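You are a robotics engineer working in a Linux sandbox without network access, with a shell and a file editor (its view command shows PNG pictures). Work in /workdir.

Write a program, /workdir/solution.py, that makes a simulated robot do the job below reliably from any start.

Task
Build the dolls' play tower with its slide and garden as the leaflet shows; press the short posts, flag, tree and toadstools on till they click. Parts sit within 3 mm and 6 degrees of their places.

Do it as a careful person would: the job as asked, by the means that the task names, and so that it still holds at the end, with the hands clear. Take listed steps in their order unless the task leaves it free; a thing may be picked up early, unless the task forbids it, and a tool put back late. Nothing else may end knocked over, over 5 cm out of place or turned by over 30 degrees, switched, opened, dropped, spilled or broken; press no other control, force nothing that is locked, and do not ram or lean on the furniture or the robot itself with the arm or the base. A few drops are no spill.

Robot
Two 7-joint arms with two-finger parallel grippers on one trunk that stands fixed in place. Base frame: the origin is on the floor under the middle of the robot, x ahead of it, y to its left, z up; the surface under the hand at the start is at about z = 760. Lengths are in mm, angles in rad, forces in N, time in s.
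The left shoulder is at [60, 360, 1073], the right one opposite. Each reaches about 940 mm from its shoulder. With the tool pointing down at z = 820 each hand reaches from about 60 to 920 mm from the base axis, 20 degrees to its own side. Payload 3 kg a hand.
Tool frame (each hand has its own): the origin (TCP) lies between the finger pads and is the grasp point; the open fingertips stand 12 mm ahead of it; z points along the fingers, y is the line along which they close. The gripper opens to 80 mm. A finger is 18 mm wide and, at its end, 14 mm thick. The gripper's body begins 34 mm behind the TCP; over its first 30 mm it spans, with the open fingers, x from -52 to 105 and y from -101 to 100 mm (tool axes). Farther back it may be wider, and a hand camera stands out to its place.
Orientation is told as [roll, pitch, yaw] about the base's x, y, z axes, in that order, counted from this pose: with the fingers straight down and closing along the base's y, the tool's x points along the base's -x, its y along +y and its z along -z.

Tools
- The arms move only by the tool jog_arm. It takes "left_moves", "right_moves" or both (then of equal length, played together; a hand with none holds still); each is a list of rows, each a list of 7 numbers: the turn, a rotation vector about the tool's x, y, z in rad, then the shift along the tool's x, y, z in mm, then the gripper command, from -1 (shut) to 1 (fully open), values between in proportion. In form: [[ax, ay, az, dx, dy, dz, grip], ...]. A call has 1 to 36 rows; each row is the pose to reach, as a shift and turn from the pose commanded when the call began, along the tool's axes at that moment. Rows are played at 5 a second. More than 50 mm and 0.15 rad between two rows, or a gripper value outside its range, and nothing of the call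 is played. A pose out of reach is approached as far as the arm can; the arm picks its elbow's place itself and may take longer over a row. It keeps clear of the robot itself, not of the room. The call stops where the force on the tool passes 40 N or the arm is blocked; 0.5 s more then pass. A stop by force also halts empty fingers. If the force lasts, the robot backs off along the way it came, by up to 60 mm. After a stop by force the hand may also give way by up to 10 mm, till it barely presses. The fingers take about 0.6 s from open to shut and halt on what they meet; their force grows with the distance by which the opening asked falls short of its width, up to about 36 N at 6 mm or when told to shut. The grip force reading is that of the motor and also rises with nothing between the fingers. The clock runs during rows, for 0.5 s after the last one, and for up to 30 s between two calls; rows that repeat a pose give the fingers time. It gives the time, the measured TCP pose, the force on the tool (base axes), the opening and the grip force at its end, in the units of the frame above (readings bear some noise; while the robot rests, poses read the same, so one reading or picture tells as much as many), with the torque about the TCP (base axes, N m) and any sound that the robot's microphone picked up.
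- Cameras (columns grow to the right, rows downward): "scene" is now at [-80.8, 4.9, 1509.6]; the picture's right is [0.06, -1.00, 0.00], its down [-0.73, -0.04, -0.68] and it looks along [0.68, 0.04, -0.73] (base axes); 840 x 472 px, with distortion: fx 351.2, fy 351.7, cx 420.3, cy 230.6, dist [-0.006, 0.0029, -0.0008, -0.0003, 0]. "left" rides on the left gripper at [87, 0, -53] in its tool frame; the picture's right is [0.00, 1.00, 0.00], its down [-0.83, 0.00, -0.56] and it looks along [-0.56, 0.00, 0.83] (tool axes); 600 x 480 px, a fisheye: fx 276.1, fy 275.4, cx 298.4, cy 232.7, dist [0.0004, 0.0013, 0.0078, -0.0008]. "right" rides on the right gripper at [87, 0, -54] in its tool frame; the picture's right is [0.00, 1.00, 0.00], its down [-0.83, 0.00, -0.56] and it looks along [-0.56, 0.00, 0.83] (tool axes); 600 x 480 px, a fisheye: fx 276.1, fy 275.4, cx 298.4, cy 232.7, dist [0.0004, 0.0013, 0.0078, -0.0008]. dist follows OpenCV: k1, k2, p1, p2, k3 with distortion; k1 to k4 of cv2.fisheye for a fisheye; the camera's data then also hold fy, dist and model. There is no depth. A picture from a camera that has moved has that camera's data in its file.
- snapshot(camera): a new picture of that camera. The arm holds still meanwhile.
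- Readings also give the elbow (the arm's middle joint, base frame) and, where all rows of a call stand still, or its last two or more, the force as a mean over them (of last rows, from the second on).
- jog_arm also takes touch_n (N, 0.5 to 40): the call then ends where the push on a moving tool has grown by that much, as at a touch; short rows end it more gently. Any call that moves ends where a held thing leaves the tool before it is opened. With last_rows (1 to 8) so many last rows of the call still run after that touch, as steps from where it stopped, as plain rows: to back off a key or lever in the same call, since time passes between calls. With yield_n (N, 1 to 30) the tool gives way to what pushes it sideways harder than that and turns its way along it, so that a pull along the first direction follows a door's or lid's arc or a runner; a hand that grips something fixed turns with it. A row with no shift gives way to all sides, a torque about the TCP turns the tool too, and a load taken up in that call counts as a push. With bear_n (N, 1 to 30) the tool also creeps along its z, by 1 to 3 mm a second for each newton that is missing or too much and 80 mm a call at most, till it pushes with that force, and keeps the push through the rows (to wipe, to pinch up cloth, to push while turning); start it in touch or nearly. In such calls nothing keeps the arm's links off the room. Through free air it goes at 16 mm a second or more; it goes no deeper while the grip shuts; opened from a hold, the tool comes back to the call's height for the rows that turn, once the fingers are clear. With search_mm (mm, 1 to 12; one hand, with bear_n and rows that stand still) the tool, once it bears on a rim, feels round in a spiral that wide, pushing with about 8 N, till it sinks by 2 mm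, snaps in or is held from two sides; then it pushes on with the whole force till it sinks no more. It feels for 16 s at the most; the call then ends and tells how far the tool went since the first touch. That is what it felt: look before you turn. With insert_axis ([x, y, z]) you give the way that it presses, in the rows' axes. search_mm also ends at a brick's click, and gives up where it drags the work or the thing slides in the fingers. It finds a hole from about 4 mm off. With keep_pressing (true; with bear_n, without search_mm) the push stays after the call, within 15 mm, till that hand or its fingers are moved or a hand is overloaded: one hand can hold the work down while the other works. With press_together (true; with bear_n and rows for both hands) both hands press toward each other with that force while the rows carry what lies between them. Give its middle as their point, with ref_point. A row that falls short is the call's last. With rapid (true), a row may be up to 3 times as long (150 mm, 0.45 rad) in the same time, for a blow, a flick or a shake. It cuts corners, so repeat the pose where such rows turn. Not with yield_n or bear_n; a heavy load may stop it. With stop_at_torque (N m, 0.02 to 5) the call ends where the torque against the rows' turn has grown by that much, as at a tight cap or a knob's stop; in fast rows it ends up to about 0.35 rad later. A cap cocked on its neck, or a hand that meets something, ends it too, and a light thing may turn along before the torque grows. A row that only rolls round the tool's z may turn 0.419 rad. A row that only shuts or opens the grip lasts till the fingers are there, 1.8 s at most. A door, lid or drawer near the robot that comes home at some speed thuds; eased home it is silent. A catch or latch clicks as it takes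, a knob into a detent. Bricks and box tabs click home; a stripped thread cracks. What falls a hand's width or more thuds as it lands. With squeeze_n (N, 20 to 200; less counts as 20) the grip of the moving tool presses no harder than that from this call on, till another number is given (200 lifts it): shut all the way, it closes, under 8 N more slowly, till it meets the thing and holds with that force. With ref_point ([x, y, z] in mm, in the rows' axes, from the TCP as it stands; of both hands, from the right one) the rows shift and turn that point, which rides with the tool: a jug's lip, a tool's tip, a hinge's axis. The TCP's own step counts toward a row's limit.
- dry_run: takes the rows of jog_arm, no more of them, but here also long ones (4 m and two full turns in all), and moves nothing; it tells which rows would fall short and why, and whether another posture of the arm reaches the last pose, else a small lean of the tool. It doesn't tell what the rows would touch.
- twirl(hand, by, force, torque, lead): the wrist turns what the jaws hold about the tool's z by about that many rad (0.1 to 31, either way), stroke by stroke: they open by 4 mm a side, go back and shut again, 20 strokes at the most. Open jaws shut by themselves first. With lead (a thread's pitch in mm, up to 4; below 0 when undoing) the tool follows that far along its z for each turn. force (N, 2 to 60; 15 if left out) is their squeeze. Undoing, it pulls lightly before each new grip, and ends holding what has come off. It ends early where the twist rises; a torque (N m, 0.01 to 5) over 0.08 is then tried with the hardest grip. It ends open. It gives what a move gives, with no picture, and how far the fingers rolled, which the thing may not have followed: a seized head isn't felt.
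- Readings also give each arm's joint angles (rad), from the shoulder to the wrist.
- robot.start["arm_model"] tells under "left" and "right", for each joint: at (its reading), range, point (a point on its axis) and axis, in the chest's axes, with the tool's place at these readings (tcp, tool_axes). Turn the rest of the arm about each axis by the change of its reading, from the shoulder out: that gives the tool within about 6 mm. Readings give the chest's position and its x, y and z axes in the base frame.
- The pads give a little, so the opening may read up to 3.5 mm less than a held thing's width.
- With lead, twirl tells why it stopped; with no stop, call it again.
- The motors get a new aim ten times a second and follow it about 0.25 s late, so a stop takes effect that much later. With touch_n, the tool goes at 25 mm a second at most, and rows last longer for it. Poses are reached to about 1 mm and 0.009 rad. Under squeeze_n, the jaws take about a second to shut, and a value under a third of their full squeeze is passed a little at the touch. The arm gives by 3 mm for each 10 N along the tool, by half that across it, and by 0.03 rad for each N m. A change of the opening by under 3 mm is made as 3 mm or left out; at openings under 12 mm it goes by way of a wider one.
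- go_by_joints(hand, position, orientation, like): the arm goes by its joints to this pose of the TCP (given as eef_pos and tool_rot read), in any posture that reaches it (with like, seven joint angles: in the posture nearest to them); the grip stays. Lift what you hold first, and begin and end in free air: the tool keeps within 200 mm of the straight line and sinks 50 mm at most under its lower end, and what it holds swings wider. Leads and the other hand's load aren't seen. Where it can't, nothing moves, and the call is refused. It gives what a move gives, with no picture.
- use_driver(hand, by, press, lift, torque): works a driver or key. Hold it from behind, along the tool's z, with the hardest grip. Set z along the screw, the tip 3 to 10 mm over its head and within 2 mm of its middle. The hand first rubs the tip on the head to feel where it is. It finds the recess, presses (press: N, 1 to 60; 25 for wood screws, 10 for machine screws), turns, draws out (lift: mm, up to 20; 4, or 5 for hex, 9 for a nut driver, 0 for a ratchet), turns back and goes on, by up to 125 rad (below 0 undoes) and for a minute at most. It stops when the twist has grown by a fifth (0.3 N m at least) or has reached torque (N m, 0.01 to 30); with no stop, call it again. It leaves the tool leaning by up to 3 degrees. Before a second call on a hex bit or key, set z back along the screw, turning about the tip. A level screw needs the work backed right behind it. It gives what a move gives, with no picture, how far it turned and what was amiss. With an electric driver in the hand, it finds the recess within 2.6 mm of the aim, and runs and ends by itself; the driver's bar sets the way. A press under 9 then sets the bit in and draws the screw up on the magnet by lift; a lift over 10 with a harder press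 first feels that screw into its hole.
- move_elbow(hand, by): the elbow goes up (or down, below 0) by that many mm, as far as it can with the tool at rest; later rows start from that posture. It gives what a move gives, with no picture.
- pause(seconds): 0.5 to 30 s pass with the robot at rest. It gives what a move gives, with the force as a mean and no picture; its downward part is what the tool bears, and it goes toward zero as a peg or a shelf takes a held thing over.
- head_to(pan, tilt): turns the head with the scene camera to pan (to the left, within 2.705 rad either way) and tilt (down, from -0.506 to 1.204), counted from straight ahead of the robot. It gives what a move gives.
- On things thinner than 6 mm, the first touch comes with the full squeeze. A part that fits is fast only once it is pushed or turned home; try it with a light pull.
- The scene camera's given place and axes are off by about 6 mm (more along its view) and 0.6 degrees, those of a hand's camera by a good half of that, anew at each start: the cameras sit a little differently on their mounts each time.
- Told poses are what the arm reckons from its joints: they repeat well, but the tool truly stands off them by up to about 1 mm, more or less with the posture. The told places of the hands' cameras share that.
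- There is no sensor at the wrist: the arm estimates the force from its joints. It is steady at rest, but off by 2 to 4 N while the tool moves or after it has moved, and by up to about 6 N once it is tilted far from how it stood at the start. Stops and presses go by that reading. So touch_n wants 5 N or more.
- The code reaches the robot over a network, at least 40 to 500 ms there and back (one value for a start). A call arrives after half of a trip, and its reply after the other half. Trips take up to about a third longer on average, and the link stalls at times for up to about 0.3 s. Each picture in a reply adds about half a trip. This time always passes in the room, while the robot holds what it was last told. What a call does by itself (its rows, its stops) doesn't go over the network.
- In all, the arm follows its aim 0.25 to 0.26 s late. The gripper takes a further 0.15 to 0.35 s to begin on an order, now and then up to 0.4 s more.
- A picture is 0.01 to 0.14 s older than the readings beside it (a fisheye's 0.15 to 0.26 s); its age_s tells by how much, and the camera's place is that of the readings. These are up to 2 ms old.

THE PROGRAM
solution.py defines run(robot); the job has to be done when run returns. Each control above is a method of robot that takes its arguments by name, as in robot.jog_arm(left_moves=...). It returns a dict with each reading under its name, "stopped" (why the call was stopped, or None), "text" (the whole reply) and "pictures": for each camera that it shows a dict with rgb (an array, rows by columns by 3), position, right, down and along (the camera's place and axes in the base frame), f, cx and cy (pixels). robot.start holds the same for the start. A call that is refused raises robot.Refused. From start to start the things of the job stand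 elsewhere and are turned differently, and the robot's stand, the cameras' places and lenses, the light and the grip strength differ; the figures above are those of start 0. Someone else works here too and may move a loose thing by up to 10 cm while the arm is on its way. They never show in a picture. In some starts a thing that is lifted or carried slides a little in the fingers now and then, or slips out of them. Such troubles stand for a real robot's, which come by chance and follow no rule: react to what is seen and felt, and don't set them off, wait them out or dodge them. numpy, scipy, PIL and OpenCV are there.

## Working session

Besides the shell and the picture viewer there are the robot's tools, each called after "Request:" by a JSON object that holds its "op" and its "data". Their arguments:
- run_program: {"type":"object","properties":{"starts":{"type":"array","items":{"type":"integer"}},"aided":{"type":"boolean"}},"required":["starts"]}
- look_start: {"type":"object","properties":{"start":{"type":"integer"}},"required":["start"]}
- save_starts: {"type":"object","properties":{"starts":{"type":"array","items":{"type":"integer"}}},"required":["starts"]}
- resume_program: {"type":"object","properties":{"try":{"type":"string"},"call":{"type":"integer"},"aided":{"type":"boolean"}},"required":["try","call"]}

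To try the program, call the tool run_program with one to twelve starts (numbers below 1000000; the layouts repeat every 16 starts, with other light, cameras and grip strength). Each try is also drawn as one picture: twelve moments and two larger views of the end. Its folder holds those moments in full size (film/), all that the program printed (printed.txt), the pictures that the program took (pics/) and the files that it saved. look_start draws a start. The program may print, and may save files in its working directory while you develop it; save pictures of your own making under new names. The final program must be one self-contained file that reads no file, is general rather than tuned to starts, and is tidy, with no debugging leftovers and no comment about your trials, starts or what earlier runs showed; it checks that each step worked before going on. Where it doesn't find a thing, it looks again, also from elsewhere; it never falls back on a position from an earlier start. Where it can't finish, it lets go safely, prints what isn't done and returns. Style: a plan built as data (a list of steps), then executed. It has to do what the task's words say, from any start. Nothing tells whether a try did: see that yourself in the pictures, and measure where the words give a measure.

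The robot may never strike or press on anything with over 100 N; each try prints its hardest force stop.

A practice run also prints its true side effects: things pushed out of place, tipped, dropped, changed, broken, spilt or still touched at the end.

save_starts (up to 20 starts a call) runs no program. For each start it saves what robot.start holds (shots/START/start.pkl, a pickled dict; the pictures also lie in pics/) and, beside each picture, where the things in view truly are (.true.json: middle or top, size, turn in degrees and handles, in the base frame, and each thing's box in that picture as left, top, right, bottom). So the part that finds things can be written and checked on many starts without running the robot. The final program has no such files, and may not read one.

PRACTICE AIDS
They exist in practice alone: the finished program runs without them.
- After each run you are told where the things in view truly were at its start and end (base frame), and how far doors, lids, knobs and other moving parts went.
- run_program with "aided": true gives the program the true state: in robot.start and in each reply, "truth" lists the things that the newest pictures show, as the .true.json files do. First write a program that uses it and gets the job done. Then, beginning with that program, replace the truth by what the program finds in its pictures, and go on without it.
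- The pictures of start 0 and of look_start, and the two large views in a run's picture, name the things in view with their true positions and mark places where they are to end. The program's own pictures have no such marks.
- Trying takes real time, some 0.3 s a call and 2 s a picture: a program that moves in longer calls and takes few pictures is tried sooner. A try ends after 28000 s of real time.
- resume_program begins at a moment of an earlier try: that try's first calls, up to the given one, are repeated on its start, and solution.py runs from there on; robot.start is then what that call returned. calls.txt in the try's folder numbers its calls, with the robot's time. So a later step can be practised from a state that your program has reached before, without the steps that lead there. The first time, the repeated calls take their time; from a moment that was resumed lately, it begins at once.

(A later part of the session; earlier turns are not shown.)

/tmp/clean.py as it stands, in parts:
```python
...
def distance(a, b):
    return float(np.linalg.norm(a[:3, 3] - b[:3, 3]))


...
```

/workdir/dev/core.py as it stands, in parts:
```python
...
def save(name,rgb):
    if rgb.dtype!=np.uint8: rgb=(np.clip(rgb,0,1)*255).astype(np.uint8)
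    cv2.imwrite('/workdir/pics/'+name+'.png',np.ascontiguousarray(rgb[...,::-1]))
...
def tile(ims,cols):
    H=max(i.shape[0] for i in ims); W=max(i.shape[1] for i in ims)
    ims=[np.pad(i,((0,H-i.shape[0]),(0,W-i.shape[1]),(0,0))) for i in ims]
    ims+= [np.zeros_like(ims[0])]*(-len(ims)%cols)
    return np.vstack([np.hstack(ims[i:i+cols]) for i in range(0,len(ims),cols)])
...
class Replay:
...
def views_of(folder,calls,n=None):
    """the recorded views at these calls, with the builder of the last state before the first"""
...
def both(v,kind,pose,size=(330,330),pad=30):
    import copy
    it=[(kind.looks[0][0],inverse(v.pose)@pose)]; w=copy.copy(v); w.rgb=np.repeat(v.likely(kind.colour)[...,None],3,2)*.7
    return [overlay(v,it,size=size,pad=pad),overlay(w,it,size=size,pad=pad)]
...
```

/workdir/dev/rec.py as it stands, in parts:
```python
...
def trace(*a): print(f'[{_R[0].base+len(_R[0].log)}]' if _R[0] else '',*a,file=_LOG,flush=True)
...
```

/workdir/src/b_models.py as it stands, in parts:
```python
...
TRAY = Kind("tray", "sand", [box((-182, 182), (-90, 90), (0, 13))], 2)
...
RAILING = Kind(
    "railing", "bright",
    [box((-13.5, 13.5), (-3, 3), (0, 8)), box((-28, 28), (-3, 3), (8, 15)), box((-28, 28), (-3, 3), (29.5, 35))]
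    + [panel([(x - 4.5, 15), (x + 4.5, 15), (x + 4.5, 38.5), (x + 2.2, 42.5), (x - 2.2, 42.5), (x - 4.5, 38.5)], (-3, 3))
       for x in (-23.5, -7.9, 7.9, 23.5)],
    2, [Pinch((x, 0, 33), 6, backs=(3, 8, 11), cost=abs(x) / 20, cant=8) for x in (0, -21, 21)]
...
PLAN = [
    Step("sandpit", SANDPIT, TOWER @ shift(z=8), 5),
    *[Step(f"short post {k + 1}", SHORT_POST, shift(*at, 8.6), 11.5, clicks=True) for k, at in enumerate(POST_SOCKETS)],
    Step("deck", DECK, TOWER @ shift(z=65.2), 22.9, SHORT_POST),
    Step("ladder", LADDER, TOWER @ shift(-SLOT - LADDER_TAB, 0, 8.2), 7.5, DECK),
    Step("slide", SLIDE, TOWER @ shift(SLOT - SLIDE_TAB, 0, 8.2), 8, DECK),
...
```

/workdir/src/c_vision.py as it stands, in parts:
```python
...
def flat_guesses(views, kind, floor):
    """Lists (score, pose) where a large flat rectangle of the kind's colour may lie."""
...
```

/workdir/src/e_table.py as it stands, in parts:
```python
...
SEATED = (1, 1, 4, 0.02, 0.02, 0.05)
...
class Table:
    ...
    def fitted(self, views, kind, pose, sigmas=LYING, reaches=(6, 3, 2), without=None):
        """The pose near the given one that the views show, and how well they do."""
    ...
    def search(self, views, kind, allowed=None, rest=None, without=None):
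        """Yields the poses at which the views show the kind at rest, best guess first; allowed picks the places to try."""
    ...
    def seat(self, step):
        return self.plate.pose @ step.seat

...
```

View /workdir/pics/v.png

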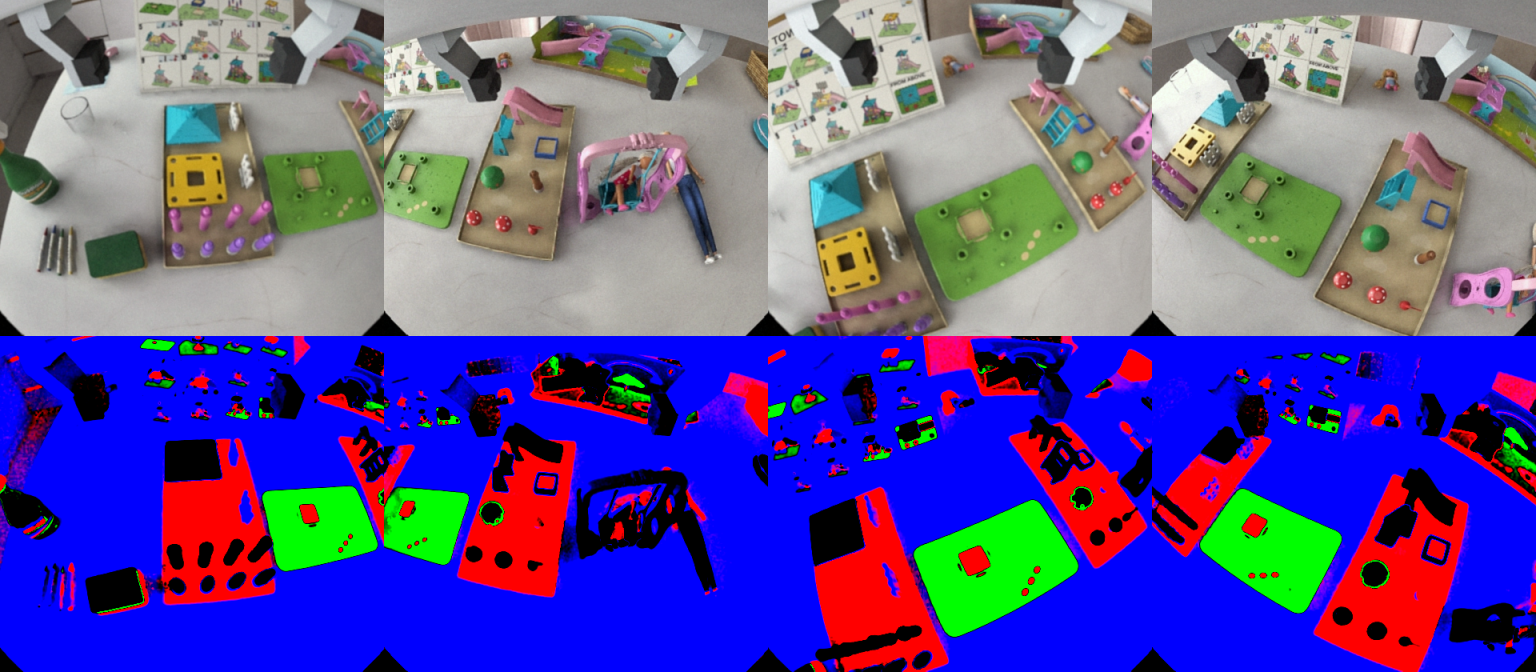

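```bash
cd /workdir/dev; head -6 ../runs/026_start52/trace.txt; sed -n 232,251p ../runs/026_start52/trace.txt | cut -c1-200; cat > t83.py <<'E'
from core import *
f='026_start52'
R=Replay(f); calls=[i+1 for i,l in enumerate(R.log) if l[0]=='snapshot' and 331<i+1<=360]; print(calls)
b,vs=views_of(f,calls,361 if 0 else 360)
T=b.table; st=[s for s in PLAN if s.name=='railing 1'][0]
ims=[]
for v in vs[:4]+vs[-4:]:
    ims+=both(v,RAILING,T.seat(st),size=(320,320))
save('v',tile(ims,4))
E
python t83.py
```

```text
[22] elbow left 29 [ 332.  238. 1208.] [ 325.  230. 1211.] 0.6 [ 0.27  0.93  0.56  1.15 -0.48  1.2  -2.77] [ 0.33  0.9   0.47  1.15 -0.39  1.18 -2.81]
[23] left [0.4  0.56 1.28] [ 0.09  0.12 -0.32] 0.91 [629.87 -59.54 760.  ]
[44] right [-3.09 -3.72  4.  ] [-0.71  0.43 -0.31] 0.9 [631.81 -58.77 760.  ]
[52] tray [1.13 0.46 0.88 0.   0.   0.  ] 0.53 1317
[52] tray [ 3.34  1.83  0.09  0.   -0.    0.01] 0.69 1586
[52] state sandpit
[325] sunk [ 0.99  0.46 -0.7 ] [ 0.7 -1.  -1.8]
[329] released 0.98 0.97 250 0.33 0.54 67
[331] plate [ 0.27  0.04 -0.2 ] [-0.05 -0.08 -0.01] 0.89 1411
[331] placed railing 2 [-0.11  0.24 -0.27] [-0.48  0.11  0.12] 0.62 0.7 291 plate [627.91 -59.78 760.  ]
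[333] elbow left 40 [ -99.  505. 1319.] [ -65.  358. 1375.] 0.8 [ 0.47 -0.89 -0.76  2.54 -0.58  1.36  0.53] [-0.18 -0.64 -0.25  2.58 -0.16  1.19  0.14]
[341] plate [ 2.99  1.8  -0.48] [ 0.02 -0.07  0.37] 0.83 2549
[341] placed railing 2 [0.78 0.27 1.89] [-0.17 -0.23  0.49] 0.45 0.69 281 plate [630.92 -57.97 760.  ]
[341] placed railing 1 [-1.18 -0.28  0.71] [-0.07 -0.26 -2.  ] 0.39 0.73 240 plate [630.92 -57.97 760.  ]
[341] placed slide [0.96 0.23 0.3 ] [-0.44 -0.04  0.13] 0.74 0.87 476 plate [630.92 -57.97 760.  ]
[341] placed ladder [-0.6  -0.06 -1.37] [1.44 0.47 0.07] 0.67 0.9 380 plate [630.92 -57.97 760.  ]
[341] plate [-0.01 -0.12 -0.48] [ 0.01 -0.07 -0.02] 0.85 2620
[341] placed railing 2 [0.77 0.39 1.86] [-0.17 -0.22  0.47] 0.45 0.69 279 plate [630.92 -58.08 760.  ]
[350] elbow right 30 [ 327. -321. 1257.] [ 309. -289. 1272.] 0.5 [-0.06  0.77  0.72  1.51 -0.59  0.99 -2.65] [ 0.14  0.68  0.45  1.52 -0.36  0.93 -2.77]
[351] plate [-0.95 -0.8  -0.58] [-0.06  0.03 -0.08] 0.7 1979
[351] placed railing 2 [ 0.86  0.96 -0.17] [-0.26 -0.05  0.42] 0.52 0.76 445 plate [629.96 -58.9  760.  ]
[351] plate [ 0.94  0.92 -0.47] [ 0.02 -0.07  0.09] 0.84 2567
[351] placed railing 1 [-1.25 -0.29  0.71] [-0.1  -0.19 -2.04] 0.41 0.72 255 plate [630.91 -57.97 760.  ]
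[360] plate [-0.31 -0.26 -1.02] [ 0.   -0.09 -0.07] 0.71 2410
[360] placed railing 1 [-0.13 -0.04 -0.45] [ 0.52 -0.23 -0.99] 0.42 0.75 347 plate [630.62 -58.23 760.  ]
[360] state railing 1
[335, 337, 339, 341, 344, 346, 348, 351, 354, 356, 358, 360]
```

View /workdir/pics/v.png

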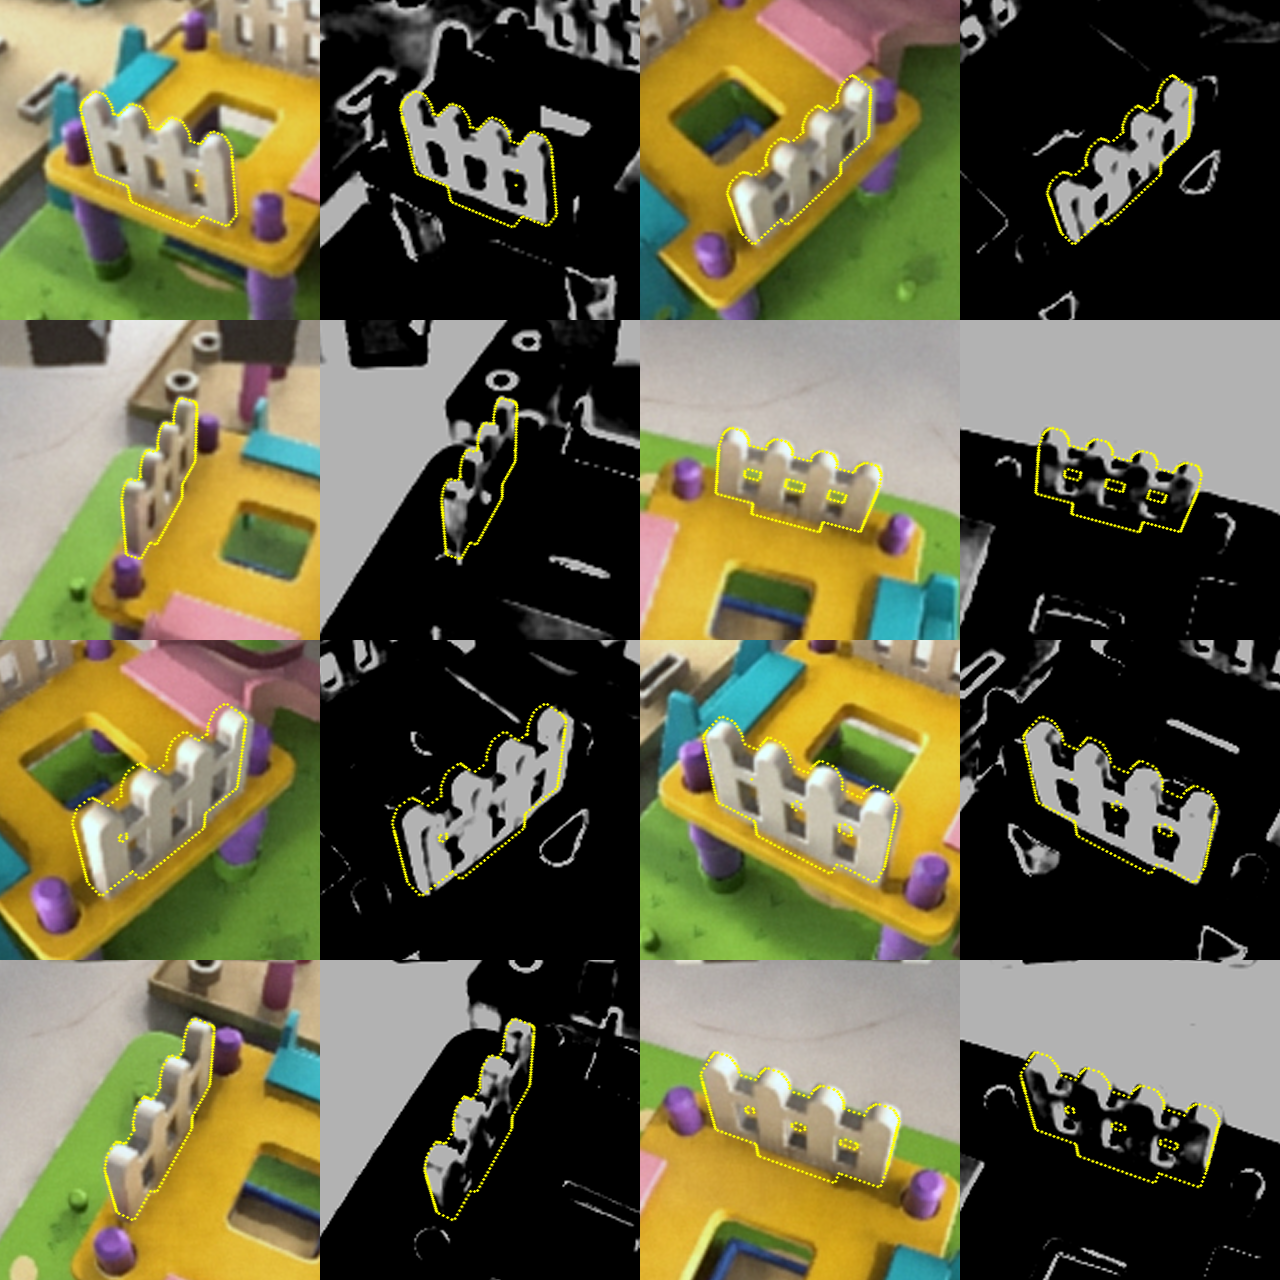

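```bash
cd /workdir; for s in 49 51 54; do echo == $s; grep -v elbow runs/026_start$s/trace.txt | sed -n '5,24p' | cut -c1-170; done; for s in 49 50 51 53 54 57; do echo $s $(grep -c "heard snap" runs/026_start$s/trace.txt) $(grep -c "heard thud" runs/026_start$s/trace.txt) $(grep -c touched runs/026_start$s/trace.txt); done
```

```text
== 49
[53] state sandpit
[53] == ladder None right 0 0 (-2, 0, 58) 6.2
[57] part [ 0.04  0.    0.01  0.   -0.   -0.  ] 0.86 0.91 695
[61] TROUBLE stopped in row 4 (right hand): the held thing left the tool; the commanded pose is now the measured one
[72] tray [-3.96 -0.4  -3.3  -0.01 -0.    0.  ] 0.69 1855
[72] locate ladder [ 756. -216.  804.] | 1173 [ 756. -215.  764.] 0 0.72 0.95 | 1171 [ 756. -215.  764.] 0 0.72 0.95 | 916 [ 756. -215.  764.] 0 0.72 0.95
[72] == ladder None right 0 0 (-2, 0, 58) 6.2
[76] part [-1.01 -0.47  0.17 -0.   -0.   -0.  ] 0.87 0.91 701
[81] hold [0.8 0.1 0.3] [-0.4 -1.4  0.6] 0.79 0.97 514 
[81] off [ 0.85 -1.23 48.3 ] 1.6
[83] hold [ 1.2 -0.   0.5] [-0.3 -0.8  0.2] 0.78 0.95 506 
[83] off [-0.42 -0.12 14.14] 0.4
[85] hold [ 1.  -0.  -0.1] [-0.2 -1.6  0.6] 0.84 0.94 530 
[85] off [ 1.15 -0.1   3.7 ] 0.8
[86] sunk [ 1.63  0.2  -0.16] [ 0.5  2.5 -0.6]
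[89] released 0.96 0.99 447 0.09 0.28 49
[89] == sandpit sandpit right 0 0 (0, 0, 13) 3.4
[93] part [ 0.24  0.1   0.2  -0.   -0.    0.  ] 0.96 0.98 580
[98] hold [0.3 0.1 0.8] [-0.1  0.5 -0.3] 0.89 1.00 283 
[98] plate [ 0.02 -0.06  0.06] [-0.08  0.02 -0.01] 0.87 698
== 51
[53] state sandpit
[53] == ladder None right 0 0 (-2, 0, 58) 4.5
[57] part [-0.03  0.33 -0.28  0.    0.    0.  ] 0.84 0.88 647
[61] TROUBLE stopped in row 4 (right hand): the held thing left the tool; the commanded pose is now the measured one
[72] tray [-6.64  0.24 -2.85 -0.    0.    0.  ] 0.8 2285
[72] locate ladder [ 760. -214.  805.] | 965 [ 760. -212.  763.] 0 0.65 0.96 | 957 [ 760. -212.  763.] 0 0.65 0.96 | 846 [ 760. -212.  763.] 0 0.61 0.94
[72] == ladder None right 0 0 (-2, 0, 58) 5.1
[76] part [ 0.85  0.65 -0.2   0.    0.    0.  ] 0.86 0.89 682
[81] hold [-1.4 -0.1  0.5] [-0.1 -0.6  0.1] 0.74 0.81 486 
[81] off [ 0.29  1.43 48.68] 0.4
[83] hold [-1.4 -0.1  0.5] [-0.1 -0.6  0.1] 0.71 0.80 471 
[83] off [ 0.09  0.28 13.38] 0.4
[85] hold [-1.4 -0.1  0.5] [-0.1 -0.6 -0. ] 0.71 0.77 464 
[85] off [-0.32 -0.    4.28] 0.5
[86] sunk [-0.49 -0.9   0.13] [-1.4  0.3  1. ]
[89] released 0.87 0.94 432 0.10 0.29 53
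[89] == sandpit sandpit right 0 0 (0, 0, 13) 3.8
[93] part [ 0.04 -0.02  0.03 -0.    0.    0.  ] 0.95 0.99 554
[98] hold [-0.8 -0.2  0.1] [-0.2  0.7 -0.2] 0.77 0.97 243 
[98] plate [-0.05  0.03 -1.36] [-0.    0.01  0.02] 0.86 954
== 54
[52] state sandpit
[52] == ladder None right 0 0 (-2, 0, 58) 4.4
[56] part [-0.01  0.11 -0.1   0.    0.   -0.  ] 0.79 0.91 649
[61] hold [-1.2 -0.1  0.5] [ 0.3 -0.7 -0.1] 0.76 0.81 524 
[61] off [-1.62  2.39 51.1 ] 1.1
[63] hold [-1.2 -0.1  0.5] [ 0.3 -0.7 -0. ] 0.75 0.80 515 
[63] off [-0.31 -0.23 13.53] 0.2
[65] hold [-1.2 -0.1  0.5] [ 0.3 -0.7 -0.1] 0.73 0.79 502 
[65] off [ 0.06 -0.76  4.87] 0.4
[66] sunk [ 1.74 -1.23  0.38] [-0.3  0.5  0.5]
[69] released 0.88 0.97 449 0.09 0.32 49
[69] == sandpit sandpit right 0 0 (0, 0, 13) 3.0
[73] part [ 0.01 -0.07 -0.08 -0.   -0.    0.  ] 0.76 0.99 462
[77] TROUBLE stopped in row 27 (right hand): the held thing left the tool; the commanded pose is now the measured one
[91] upright sandpit [661.15 -44.73 766.39] 0.93
[91] unsure railing 0.48 0.58 210 8
[91] == sandpit sandpit right 0 0 (0, 0, 13) 1.0
[98] part [-1.02  0.74  0.14  0.    0.    0.  ] 0.86 0.92 538
[103] hold [0.5 0.1 0.7] [-0.1  0.4 -0.2] 0.83 0.99 257 
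[103] plate [-0.    0.01 -0.2 ] [ 0.03  0.08 -0.01] 0.91 984
49 9 0 0
50 9 0 0
51 9 0 0
53 9 0 0
54 9 0 0
57 9 0 0
```

```bash
cd /workdir; python - <<'E'
import glob,re,collections,numpy as np
d=collections.defaultdict(list)
for f in glob.glob('runs/02[016]_*/trace.txt'):
    for l in open(f):
        m=re.match(r'\[\d+\] placed ([a-z ]+?)( \d)? \[.*?\] \[.*?\] (\S+) (\S+) (\d+)',l)
        if m and int(m[5])>0: d[m[1]].append((float(m[3]),float(m[4]),f[5:16]))
for k,v in d.items():
    v.sort(); print(k,len(v),'share pct',np.percentile([x[0] for x in v],[5,25,50]).round(2),'filled',np.percentile([x[1] for x in v],[5,25,50]).round(2),v[:4])
E
grep -h "\] tray" runs/02[016]_*/trace.txt | awk '{print $(NF-1)}' | sort -n | head -12 | xargs; grep -hE "\] (left|right) \[" runs/02[016]_*/trace.txt | sed 's/.*\] \(0\.[0-9]*\) \[.*/\1/' | sort -n | head | xargs
```

```text
sandpit 29 share pct [0.42 0.62 0.68] filled [0.48 0.7  0.72] [(0.12, 0.13, '021_start47'), (0.4, 0.47, '020_start20'), (0.46, 0.5, '021_start45'), (0.54, 0.71, '021_start48')]
short post 127 share pct [0.55 0.78 0.84] filled [0.54 0.86 0.93] [(0.24, 0.24, '020_start20'), (0.24, 0.41, '021_start47'), (0.3, 0.35, '021_start45'), (0.35, 0.37, '021_start40')]
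deck 28 share pct [0.73 0.77 0.81] filled [0.86 0.89 0.94] [(0.63, 0.94, '020_start26'), (0.72, 0.87, '021_start39'), (0.75, 0.98, '020_start20'), (0.76, 0.93, '021_start40')]
ladder 41 share pct [0.67 0.73 0.78] filled [0.89 0.94 0.96] [(0.2, 0.47, '021_start47'), (0.63, 0.94, '021_start47'), (0.67, 0.9, '026_start52'), (0.71, 0.95, '026_start57')]
slide 40 share pct [0.58 0.67 0.74] filled [0.79 0.86 0.91] [(0.56, 0.75, '026_start51'), (0.56, 0.91, '026_start52'), (0.58, 0.74, '026_start51'), (0.58, 0.83, '020_start28')]
railing 84 share pct [0.42 0.66 0.8 ] filled [0.69 0.81 0.9 ] [(0.1, 0.31, '026_start51'), (0.36, 0.68, '021_start44'), (0.39, 0.73, '026_start52'), (0.41, 0.72, '026_start52')]
tall post 104 share pct [0.67 0.78 0.84] filled [0.83 0.95 0.98] [(0.63, 0.76, '020_start27'), (0.63, 0.79, '026_start51'), (0.66, 0.82, '026_start51'), (0.66, 0.9, '021_start39')]
roof 26 share pct [0.8  0.84 0.9 ] filled [0.93 0.98 1.  ] [(0.75, 0.94, '021_start47'), (0.79, 0.94, '020_start20'), (0.81, 0.93, '020_start28'), (0.83, 0.97, '021_start44')]
trunk 30 share pct [0.79 0.85 0.88] filled [0.86 0.93 0.96] [(0.76, 0.82, '026_start51'), (0.78, 0.94, '021_start47'), (0.8, 0.94, '021_start43'), (0.8, 0.99, '026_start53')]
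flag 31 share pct [0.62 0.72 0.8 ] filled [0.91 0.94 0.96] [(0.61, 0.97, '026_start53'), (0.62, 0.96, '021_start47'), (0.63, 0.91, '021_start45'), (0.67, 0.94, '026_start51')]
toadstool 63 share pct [0.68 0.74 0.8 ] filled [0.78 0.88 0.91] [(0.13, 0.29, '021_start43'), (0.62, 0.78, '021_start45'), (0.67, 0.74, '021_start48'), (0.68, 0.75, '026_start53')]
crown 30 share pct [0.64 0.72 0.82] filled [0.88 0.91 0.93] [(0.62, 0.88, '026_start57'), (0.63, 0.89, '021_start45'), (0.66, 0.85, '026_start51'), (0.68, 0.92, '026_start50')]
0.34 0.38 0.4 0.41 0.41 0.41 0.41 0.42 0.42 0.44 0.44 0.44
0.82 0.83 0.83 0.84 0.84 0.85 0.85 0.85 0.85 0.85
```

```bash
cd /workdir; grep -E "placed" runs/02[016]_*/trace.txt | awk '{for(i=1;i<=NF;i++) if($i=="plate"){s=$(i-3);f=$(i-2);m=$(i-1)}; if (m>0 && (s<0.5||f<0.62)) print $1,$3,$4,s,f,m}' | sed 's/runs.//; s/.trace.txt//'
```

```text
020_start20:[761] short post 0.24 0.24 5
020_start20:[761] short post 0.4 0.53 21
020_start20:[761] railing 2 0.46 0.88 31
020_start20:[761] sandpit [0.14 0.4 0.47 28
020_start28:[735] short post 0.59 0.59 28
020_start30:[808] short post 0.57 0.54 19
020_start30:[808] short post 0.51 0.46 12
021_start39:[620] railing 1 0.48 0.8 88
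021_start40:[571] short post 0.35 0.37 11
021_start43:[537] toadstool 1 0.13 0.29 33
021_start44:[657] railing 2 0.36 0.68 1
021_start45:[548] short post 0.3 0.35 16
021_start45:[548] short post 0.54 0.54 19
021_start45:[548] sandpit [0.1 0.46 0.5 14
021_start47:[565] short post 0.24 0.41 3
021_start47:[565] ladder [0.1 0.2 0.47 54
021_start47:[565] sandpit [-0. 0.12 0.13 8
026_start51:[622] railing 2 0.1 0.31 1
026_start52:[341] railing 2 0.45 0.69 281
026_start52:[341] railing 1 0.39 0.73 240
026_start52:[341] railing 2 0.45 0.69 279
026_start52:[351] railing 1 0.41 0.72 255
026_start52:[360] railing 1 0.42 0.75 347
026_start54:[350] railing 2 0.46 0.68 266
```

```bash
cd /workdir/dev; cat > t84.py <<'E'
from core import *
import re
trace=lambda *a:None
for f in ['026_start49','026_start50','026_start51','026_start52','026_start53','026_start54','026_start57','021_start44','021_start45']:
    L=open(f'/workdir/runs/{f}/trace.txt').read()
    n=int(re.search(r'\[(\d+)\] state railing 1',L)[1]); n0=int(re.search(r'\[(\d+)\] state ladder',L)[1])
    R=Replay(f); calls=[i+1 for i,l in enumerate(R.log) if l[0]=='snapshot' and n0-4<i+1<=n]
    b,vs=views_of(f,calls[:2]+calls[-2:],n); T=b.table; out=[]
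    for st in [s for s in PLAN if s.kind is RAILING]:
        for V in (vs[:2],vs[2:],vs):
            _,r=T.fitted(V,RAILING,T.seat(st),SEATED,(14,8,4,2)); out.append(f'{r.share:.2f}/{r.filled:.2f}/{r.sought:.0f}')
    print(f,*out)
E
python t84.py
```

```text
026_start49 0.04/0.15/640 0.14/0.55/382 0.05/0.35/930 0.07/0.31/685 0.08/0.37/352 0.04/0.31/1061
026_start50 0.13/0.18/796 0.23/0.72/275 0.08/0.34/987 0.08/0.35/777 0.07/0.34/403 0.07/0.33/1132
026_start51 0.17/0.60/808 0.04/0.38/820 0.08/0.47/1711 0.09/0.14/572 0.13/0.61/735 0.09/0.39/1445
026_start52 0.04/0.03/542 0.08/0.13/199 0.06/0.06/700 0.10/0.93/391 0.16/0.63/352 0.13/0.80/740
026_start53 0.07/0.23/541 0.00/0.05/543 0.04/0.16/1191 0.07/0.29/769 0.01/0.59/771 0.04/0.45/1442
026_start54 0.04/0.02/722 0.13/0.29/244 0.07/0.18/1091 0.04/0.72/458 0.09/0.73/334 0.07/0.75/807
026_start57 0.03/0.14/637 0.32/0.67/218 0.07/0.23/773 0.04/0.63/544 0.05/0.36/358 0.08/0.54/862
021_start44 0.05/0.25/108 0.00/0.97/129 0.03/0.61/232 0.55/0.83/39 0.29/0.56/112 0.31/0.56/151
021_start45 0.17/0.65/757 0.09/0.78/214 0.17/0.65/1020 0.05/0.09/417 0.02/0.17/212 0.03/0.08/646
```

```bash
cd /workdir/dev; cat > t85.py <<'E'
from core import *
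trace=lambda *a:None
for f in sys.argv[1:]:
    ns=sorted(int(x.split('state_')[1][:-4]) for x in glob.glob(f'/workdir/runs/{f}/state_*.pkl'))
    R=Replay(f); sn=[(i+1,l[1]['camera']) for i,l in enumerate(R.log[:ns[0]]) if l[0]=='snapshot']
    k=next(i for i in range(len(sn)) if all(c=='left' for _,c in sn[i:i+6]))
    r=next(i for i in range(k,len(sn)) if sn[i][1]=='right')
    calls=[c for c,_ in sn[:k]+sn[k:k+6]+sn[r:r+6]]
    b,vs=views_of(f,calls,ns[0]); T=Table(); t0=time.time(); out=[]
    for s,p in sorted(flat_guesses(vs,TRAY,760.),key=lambda g:-g[0])[:4]:
        q,r=T.fitted(vs,TRAY,p,reaches=(16,10,5,3,2))
        e=min([distance(q,t.pose) for t in b.table.trays])
        out.append(f'| {s:.2f} {q[:2,3].round()} e{e:.0f} d{distance(p,q):.0f} {r.share:.2f} {r.filled:.2f}')
    print(f,k,*out,round(time.time()-t0))
E
python t85.py $(cd ../runs; ls -d 026_* 021_* 020_* 019_*)
```

```text
019_start35 1 | 0.61 [734. 233.] e2 d9 0.57 0.77 | 0.61 [ 719. -259.] e4 d3 0.65 0.88 | 0.39 [ 635. -354.] e126 d14 0.59 0.80 | 0.23 [ 250. -410.] e493 d0 0.00 0.00 1
019_start42 2 | 0.61 [ 672. -208.] e4 d4 0.68 0.87 | 0.59 [663. 287.] e1 d19 0.53 0.76 | 0.37 [ 577. -296.] e126 d16 0.59 0.83 | 0.27 [1062. -419.] e443 d28 0.29 0.54 1
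020_start20 4 | 0.59 [713. 185.] e2 d17 0.55 0.73 | 0.59 [ 715. -317.] e1 d5 0.61 0.91 | 0.23 [1104. -521.] e440 d61 0.41 0.50 | 0.18 [260. 590.] e606 d0 0.01 0.02 1
020_start26 4 | 0.61 [ 673. -212.] e2 d4 0.67 0.91 | 0.59 [664. 286.] e2 d7 0.57 0.74 | 0.38 [ 577. -297.] e128 d17 0.53 0.80 | 0.30 [1063. -419.] e443 d34 0.50 0.56 1
020_start27 1 | 0.63 [ 672. -300.] e2 d7 0.64 0.90 | 0.54 [663. 187.] e2 d15 0.60 0.79 | 0.36 [572. 278.] e128 d30 0.51 0.76 | 0.25 [1073. -489.] e443 d39 0.44 0.52 1
020_start28 1 | 0.63 [758. 177.] e1 d10 0.50 0.74 | 0.62 [ 758. -277.] e4 d4 0.63 0.86 | 0.23 [ 275. -505.] e534 d0 0.00 0.00 | 0.20 [250. 420.] e562 d0 0.00 0.03 1
020_start30 2 | 0.61 [ 763. -205.] e3 d4 0.67 0.89 | 0.56 [763. 286.] e2 d18 0.56 0.73 | 0.20 [250. 440.] e535 d0 0.00 0.03 | 0.20 [250. 515.] e561 d0 0.00 0.05 1
020_start31 1 | 0.63 [ 726. -308.] e4 d7 0.62 0.87 | 0.58 [713. 187.] e1 d14 0.51 0.70 | 0.36 [621. 279.] e129 d33 0.46 0.72 | 0.21 [1096. -523.] e427 d54 0.36 0.50 1
021_start39 1 | 0.60 [ 722. -306.] e2 d7 0.71 0.89 | 0.57 [711. 187.] e2 d8 0.57 0.75 | 0.20 [1095. -517.] e430 d53 0.30 0.51 | 0.20 [ 250. -505.] e511 d0 0.00 0.00 1
021_start40 2 | 0.66 [ 728. -144.] e2 d5 0.64 0.91 | 0.55 [710. 330.] e2 d16 0.45 0.76 | 0.19 [1089. -443.] e469 d46 0.36 0.54 | 0.17 [ 670. -457.] e317 d3 0.02 0.05 1
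021_start43 1 | 0.65 [ 670. -298.] e2 d6 0.68 0.89 | 0.55 [662. 186.] e1 d9 0.51 0.78 | 0.36 [570. 278.] e130 d31 0.49 0.77 | 0.23 [1053. -502.] e432 d46 0.34 0.51 1
021_start44 1 | 0.66 [758. 176.] e3 d8 0.50 0.71 | 0.62 [ 760. -276.] e3 d5 0.56 0.89 | 0.18 [250.  75.] e518 d0 0.00 0.00 | 0.18 [250. 205.] e508 d0 0.00 0.00 1
021_start45 1 | 0.64 [ 671. -356.] e3 d6 0.70 0.85 | 0.59 [661. 136.] e4 d6 0.45 0.70 | 0.22 [1082. -499.] e435 d40 0.43 0.59 | 0.20 [265. 575.] e592 d0 0.00 0.01 1
021_start46 8 | 0.61 [ 764. -207.] e0 d9 0.72 0.89 | 0.58 [762. 288.] e495 d10 0.57 0.74 | 0.15 [ 747. -499.] e293 d16 0.05 0.08 1
021_start47 1 | 0.63 [ 725. -307.] e5 d6 0.55 0.86 | 0.57 [712. 185.] e3 d9 0.42 0.73 | 0.23 [1096. -521.] e425 d53 0.37 0.53 | 0.19 [280. 590.] e591 d0 0.00 0.03 1
021_start48 2 | 0.62 [ 662. -143.] e1 d4 0.68 0.90 | 0.57 [663. 336.] e2 d18 0.49 0.74 | 0.26 [ 935. -466.] e422 d5 0.12 0.26 | 0.25 [1067. -359.] e458 d33 0.51 0.56 1
026_start49 3 | 0.64 [ 714. -260.] e2 d4 0.63 0.90 | 0.59 [708. 237.] e2 d12 0.54 0.76 | 0.38 [ 626. -355.] e128 d20 0.60 0.77 | 0.24 [1100. -513.] e461 d56 0.44 0.53 1
026_start50 3 | 0.63 [ 728. -135.] e2 d6 0.65 0.90 | 0.57 [713. 339.] e2 d10 0.53 0.78 | 0.22 [1091. -438.] e474 d48 0.42 0.47 | 0.17 [ 290. -680.] e698 d0 0.00 0.00 1
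026_start51 3 | 0.65 [ 719. -259.] e4 d4 0.61 0.85 | 0.60 [732. 232.] e2 d7 0.48 0.72 | 0.41 [ 635. -354.] e127 d14 0.56 0.76 | 0.24 [ 270. -465.] e495 d0 0.00 0.00 1
026_start52 3 | 0.60 [711. 186.] e2 d13 0.49 0.75 | 0.50 [ 719. -316.] e3 d4 0.50 0.89 | 0.23 [1101. -540.] e444 d58 0.33 0.53 | 0.21 [ 250. -595.] e544 d0 0.03 0.32 1
026_start53 4 | 0.65 [ 772. -268.] e3 d8 0.70 0.89 | 0.65 [763. 182.] e1 d8 0.53 0.74 | 0.23 [ 260. -505.] e563 d0 0.00 0.06 | 0.21 [ 250. -405.] e539 d0 0.00 0.05 1
026_start54 3 | 0.59 [ 712. -206.] e3 d2 0.67 0.90 | 0.55 [712. 280.] e1 d21 0.56 0.73 | 0.36 [621. 372.] e129 d36 0.50 0.76 | 0.24 [1082. -512.] e479 d39 0.37 0.39 1
026_start57 4 | 0.63 [ 767. -258.] e2 d8 0.68 0.89 | 0.56 [761. 242.] e2 d9 0.61 0.75 | 0.36 [669. 333.] e128 d19 0.51 0.74 | 0.22 [ 247. -415.] e544 d3 0.09 0.45 1
026_start58 4 | 0.58 [ 671. -210.] e2 d2 0.63 0.91 | 0.57 [665. 285.] e498 d21 0.50 0.75 | 0.29 [1064. -424.] e5 d30 0.48 0.54 | 0.22 [ 265. -590.] e555 d0 0.00 0.03 1
```

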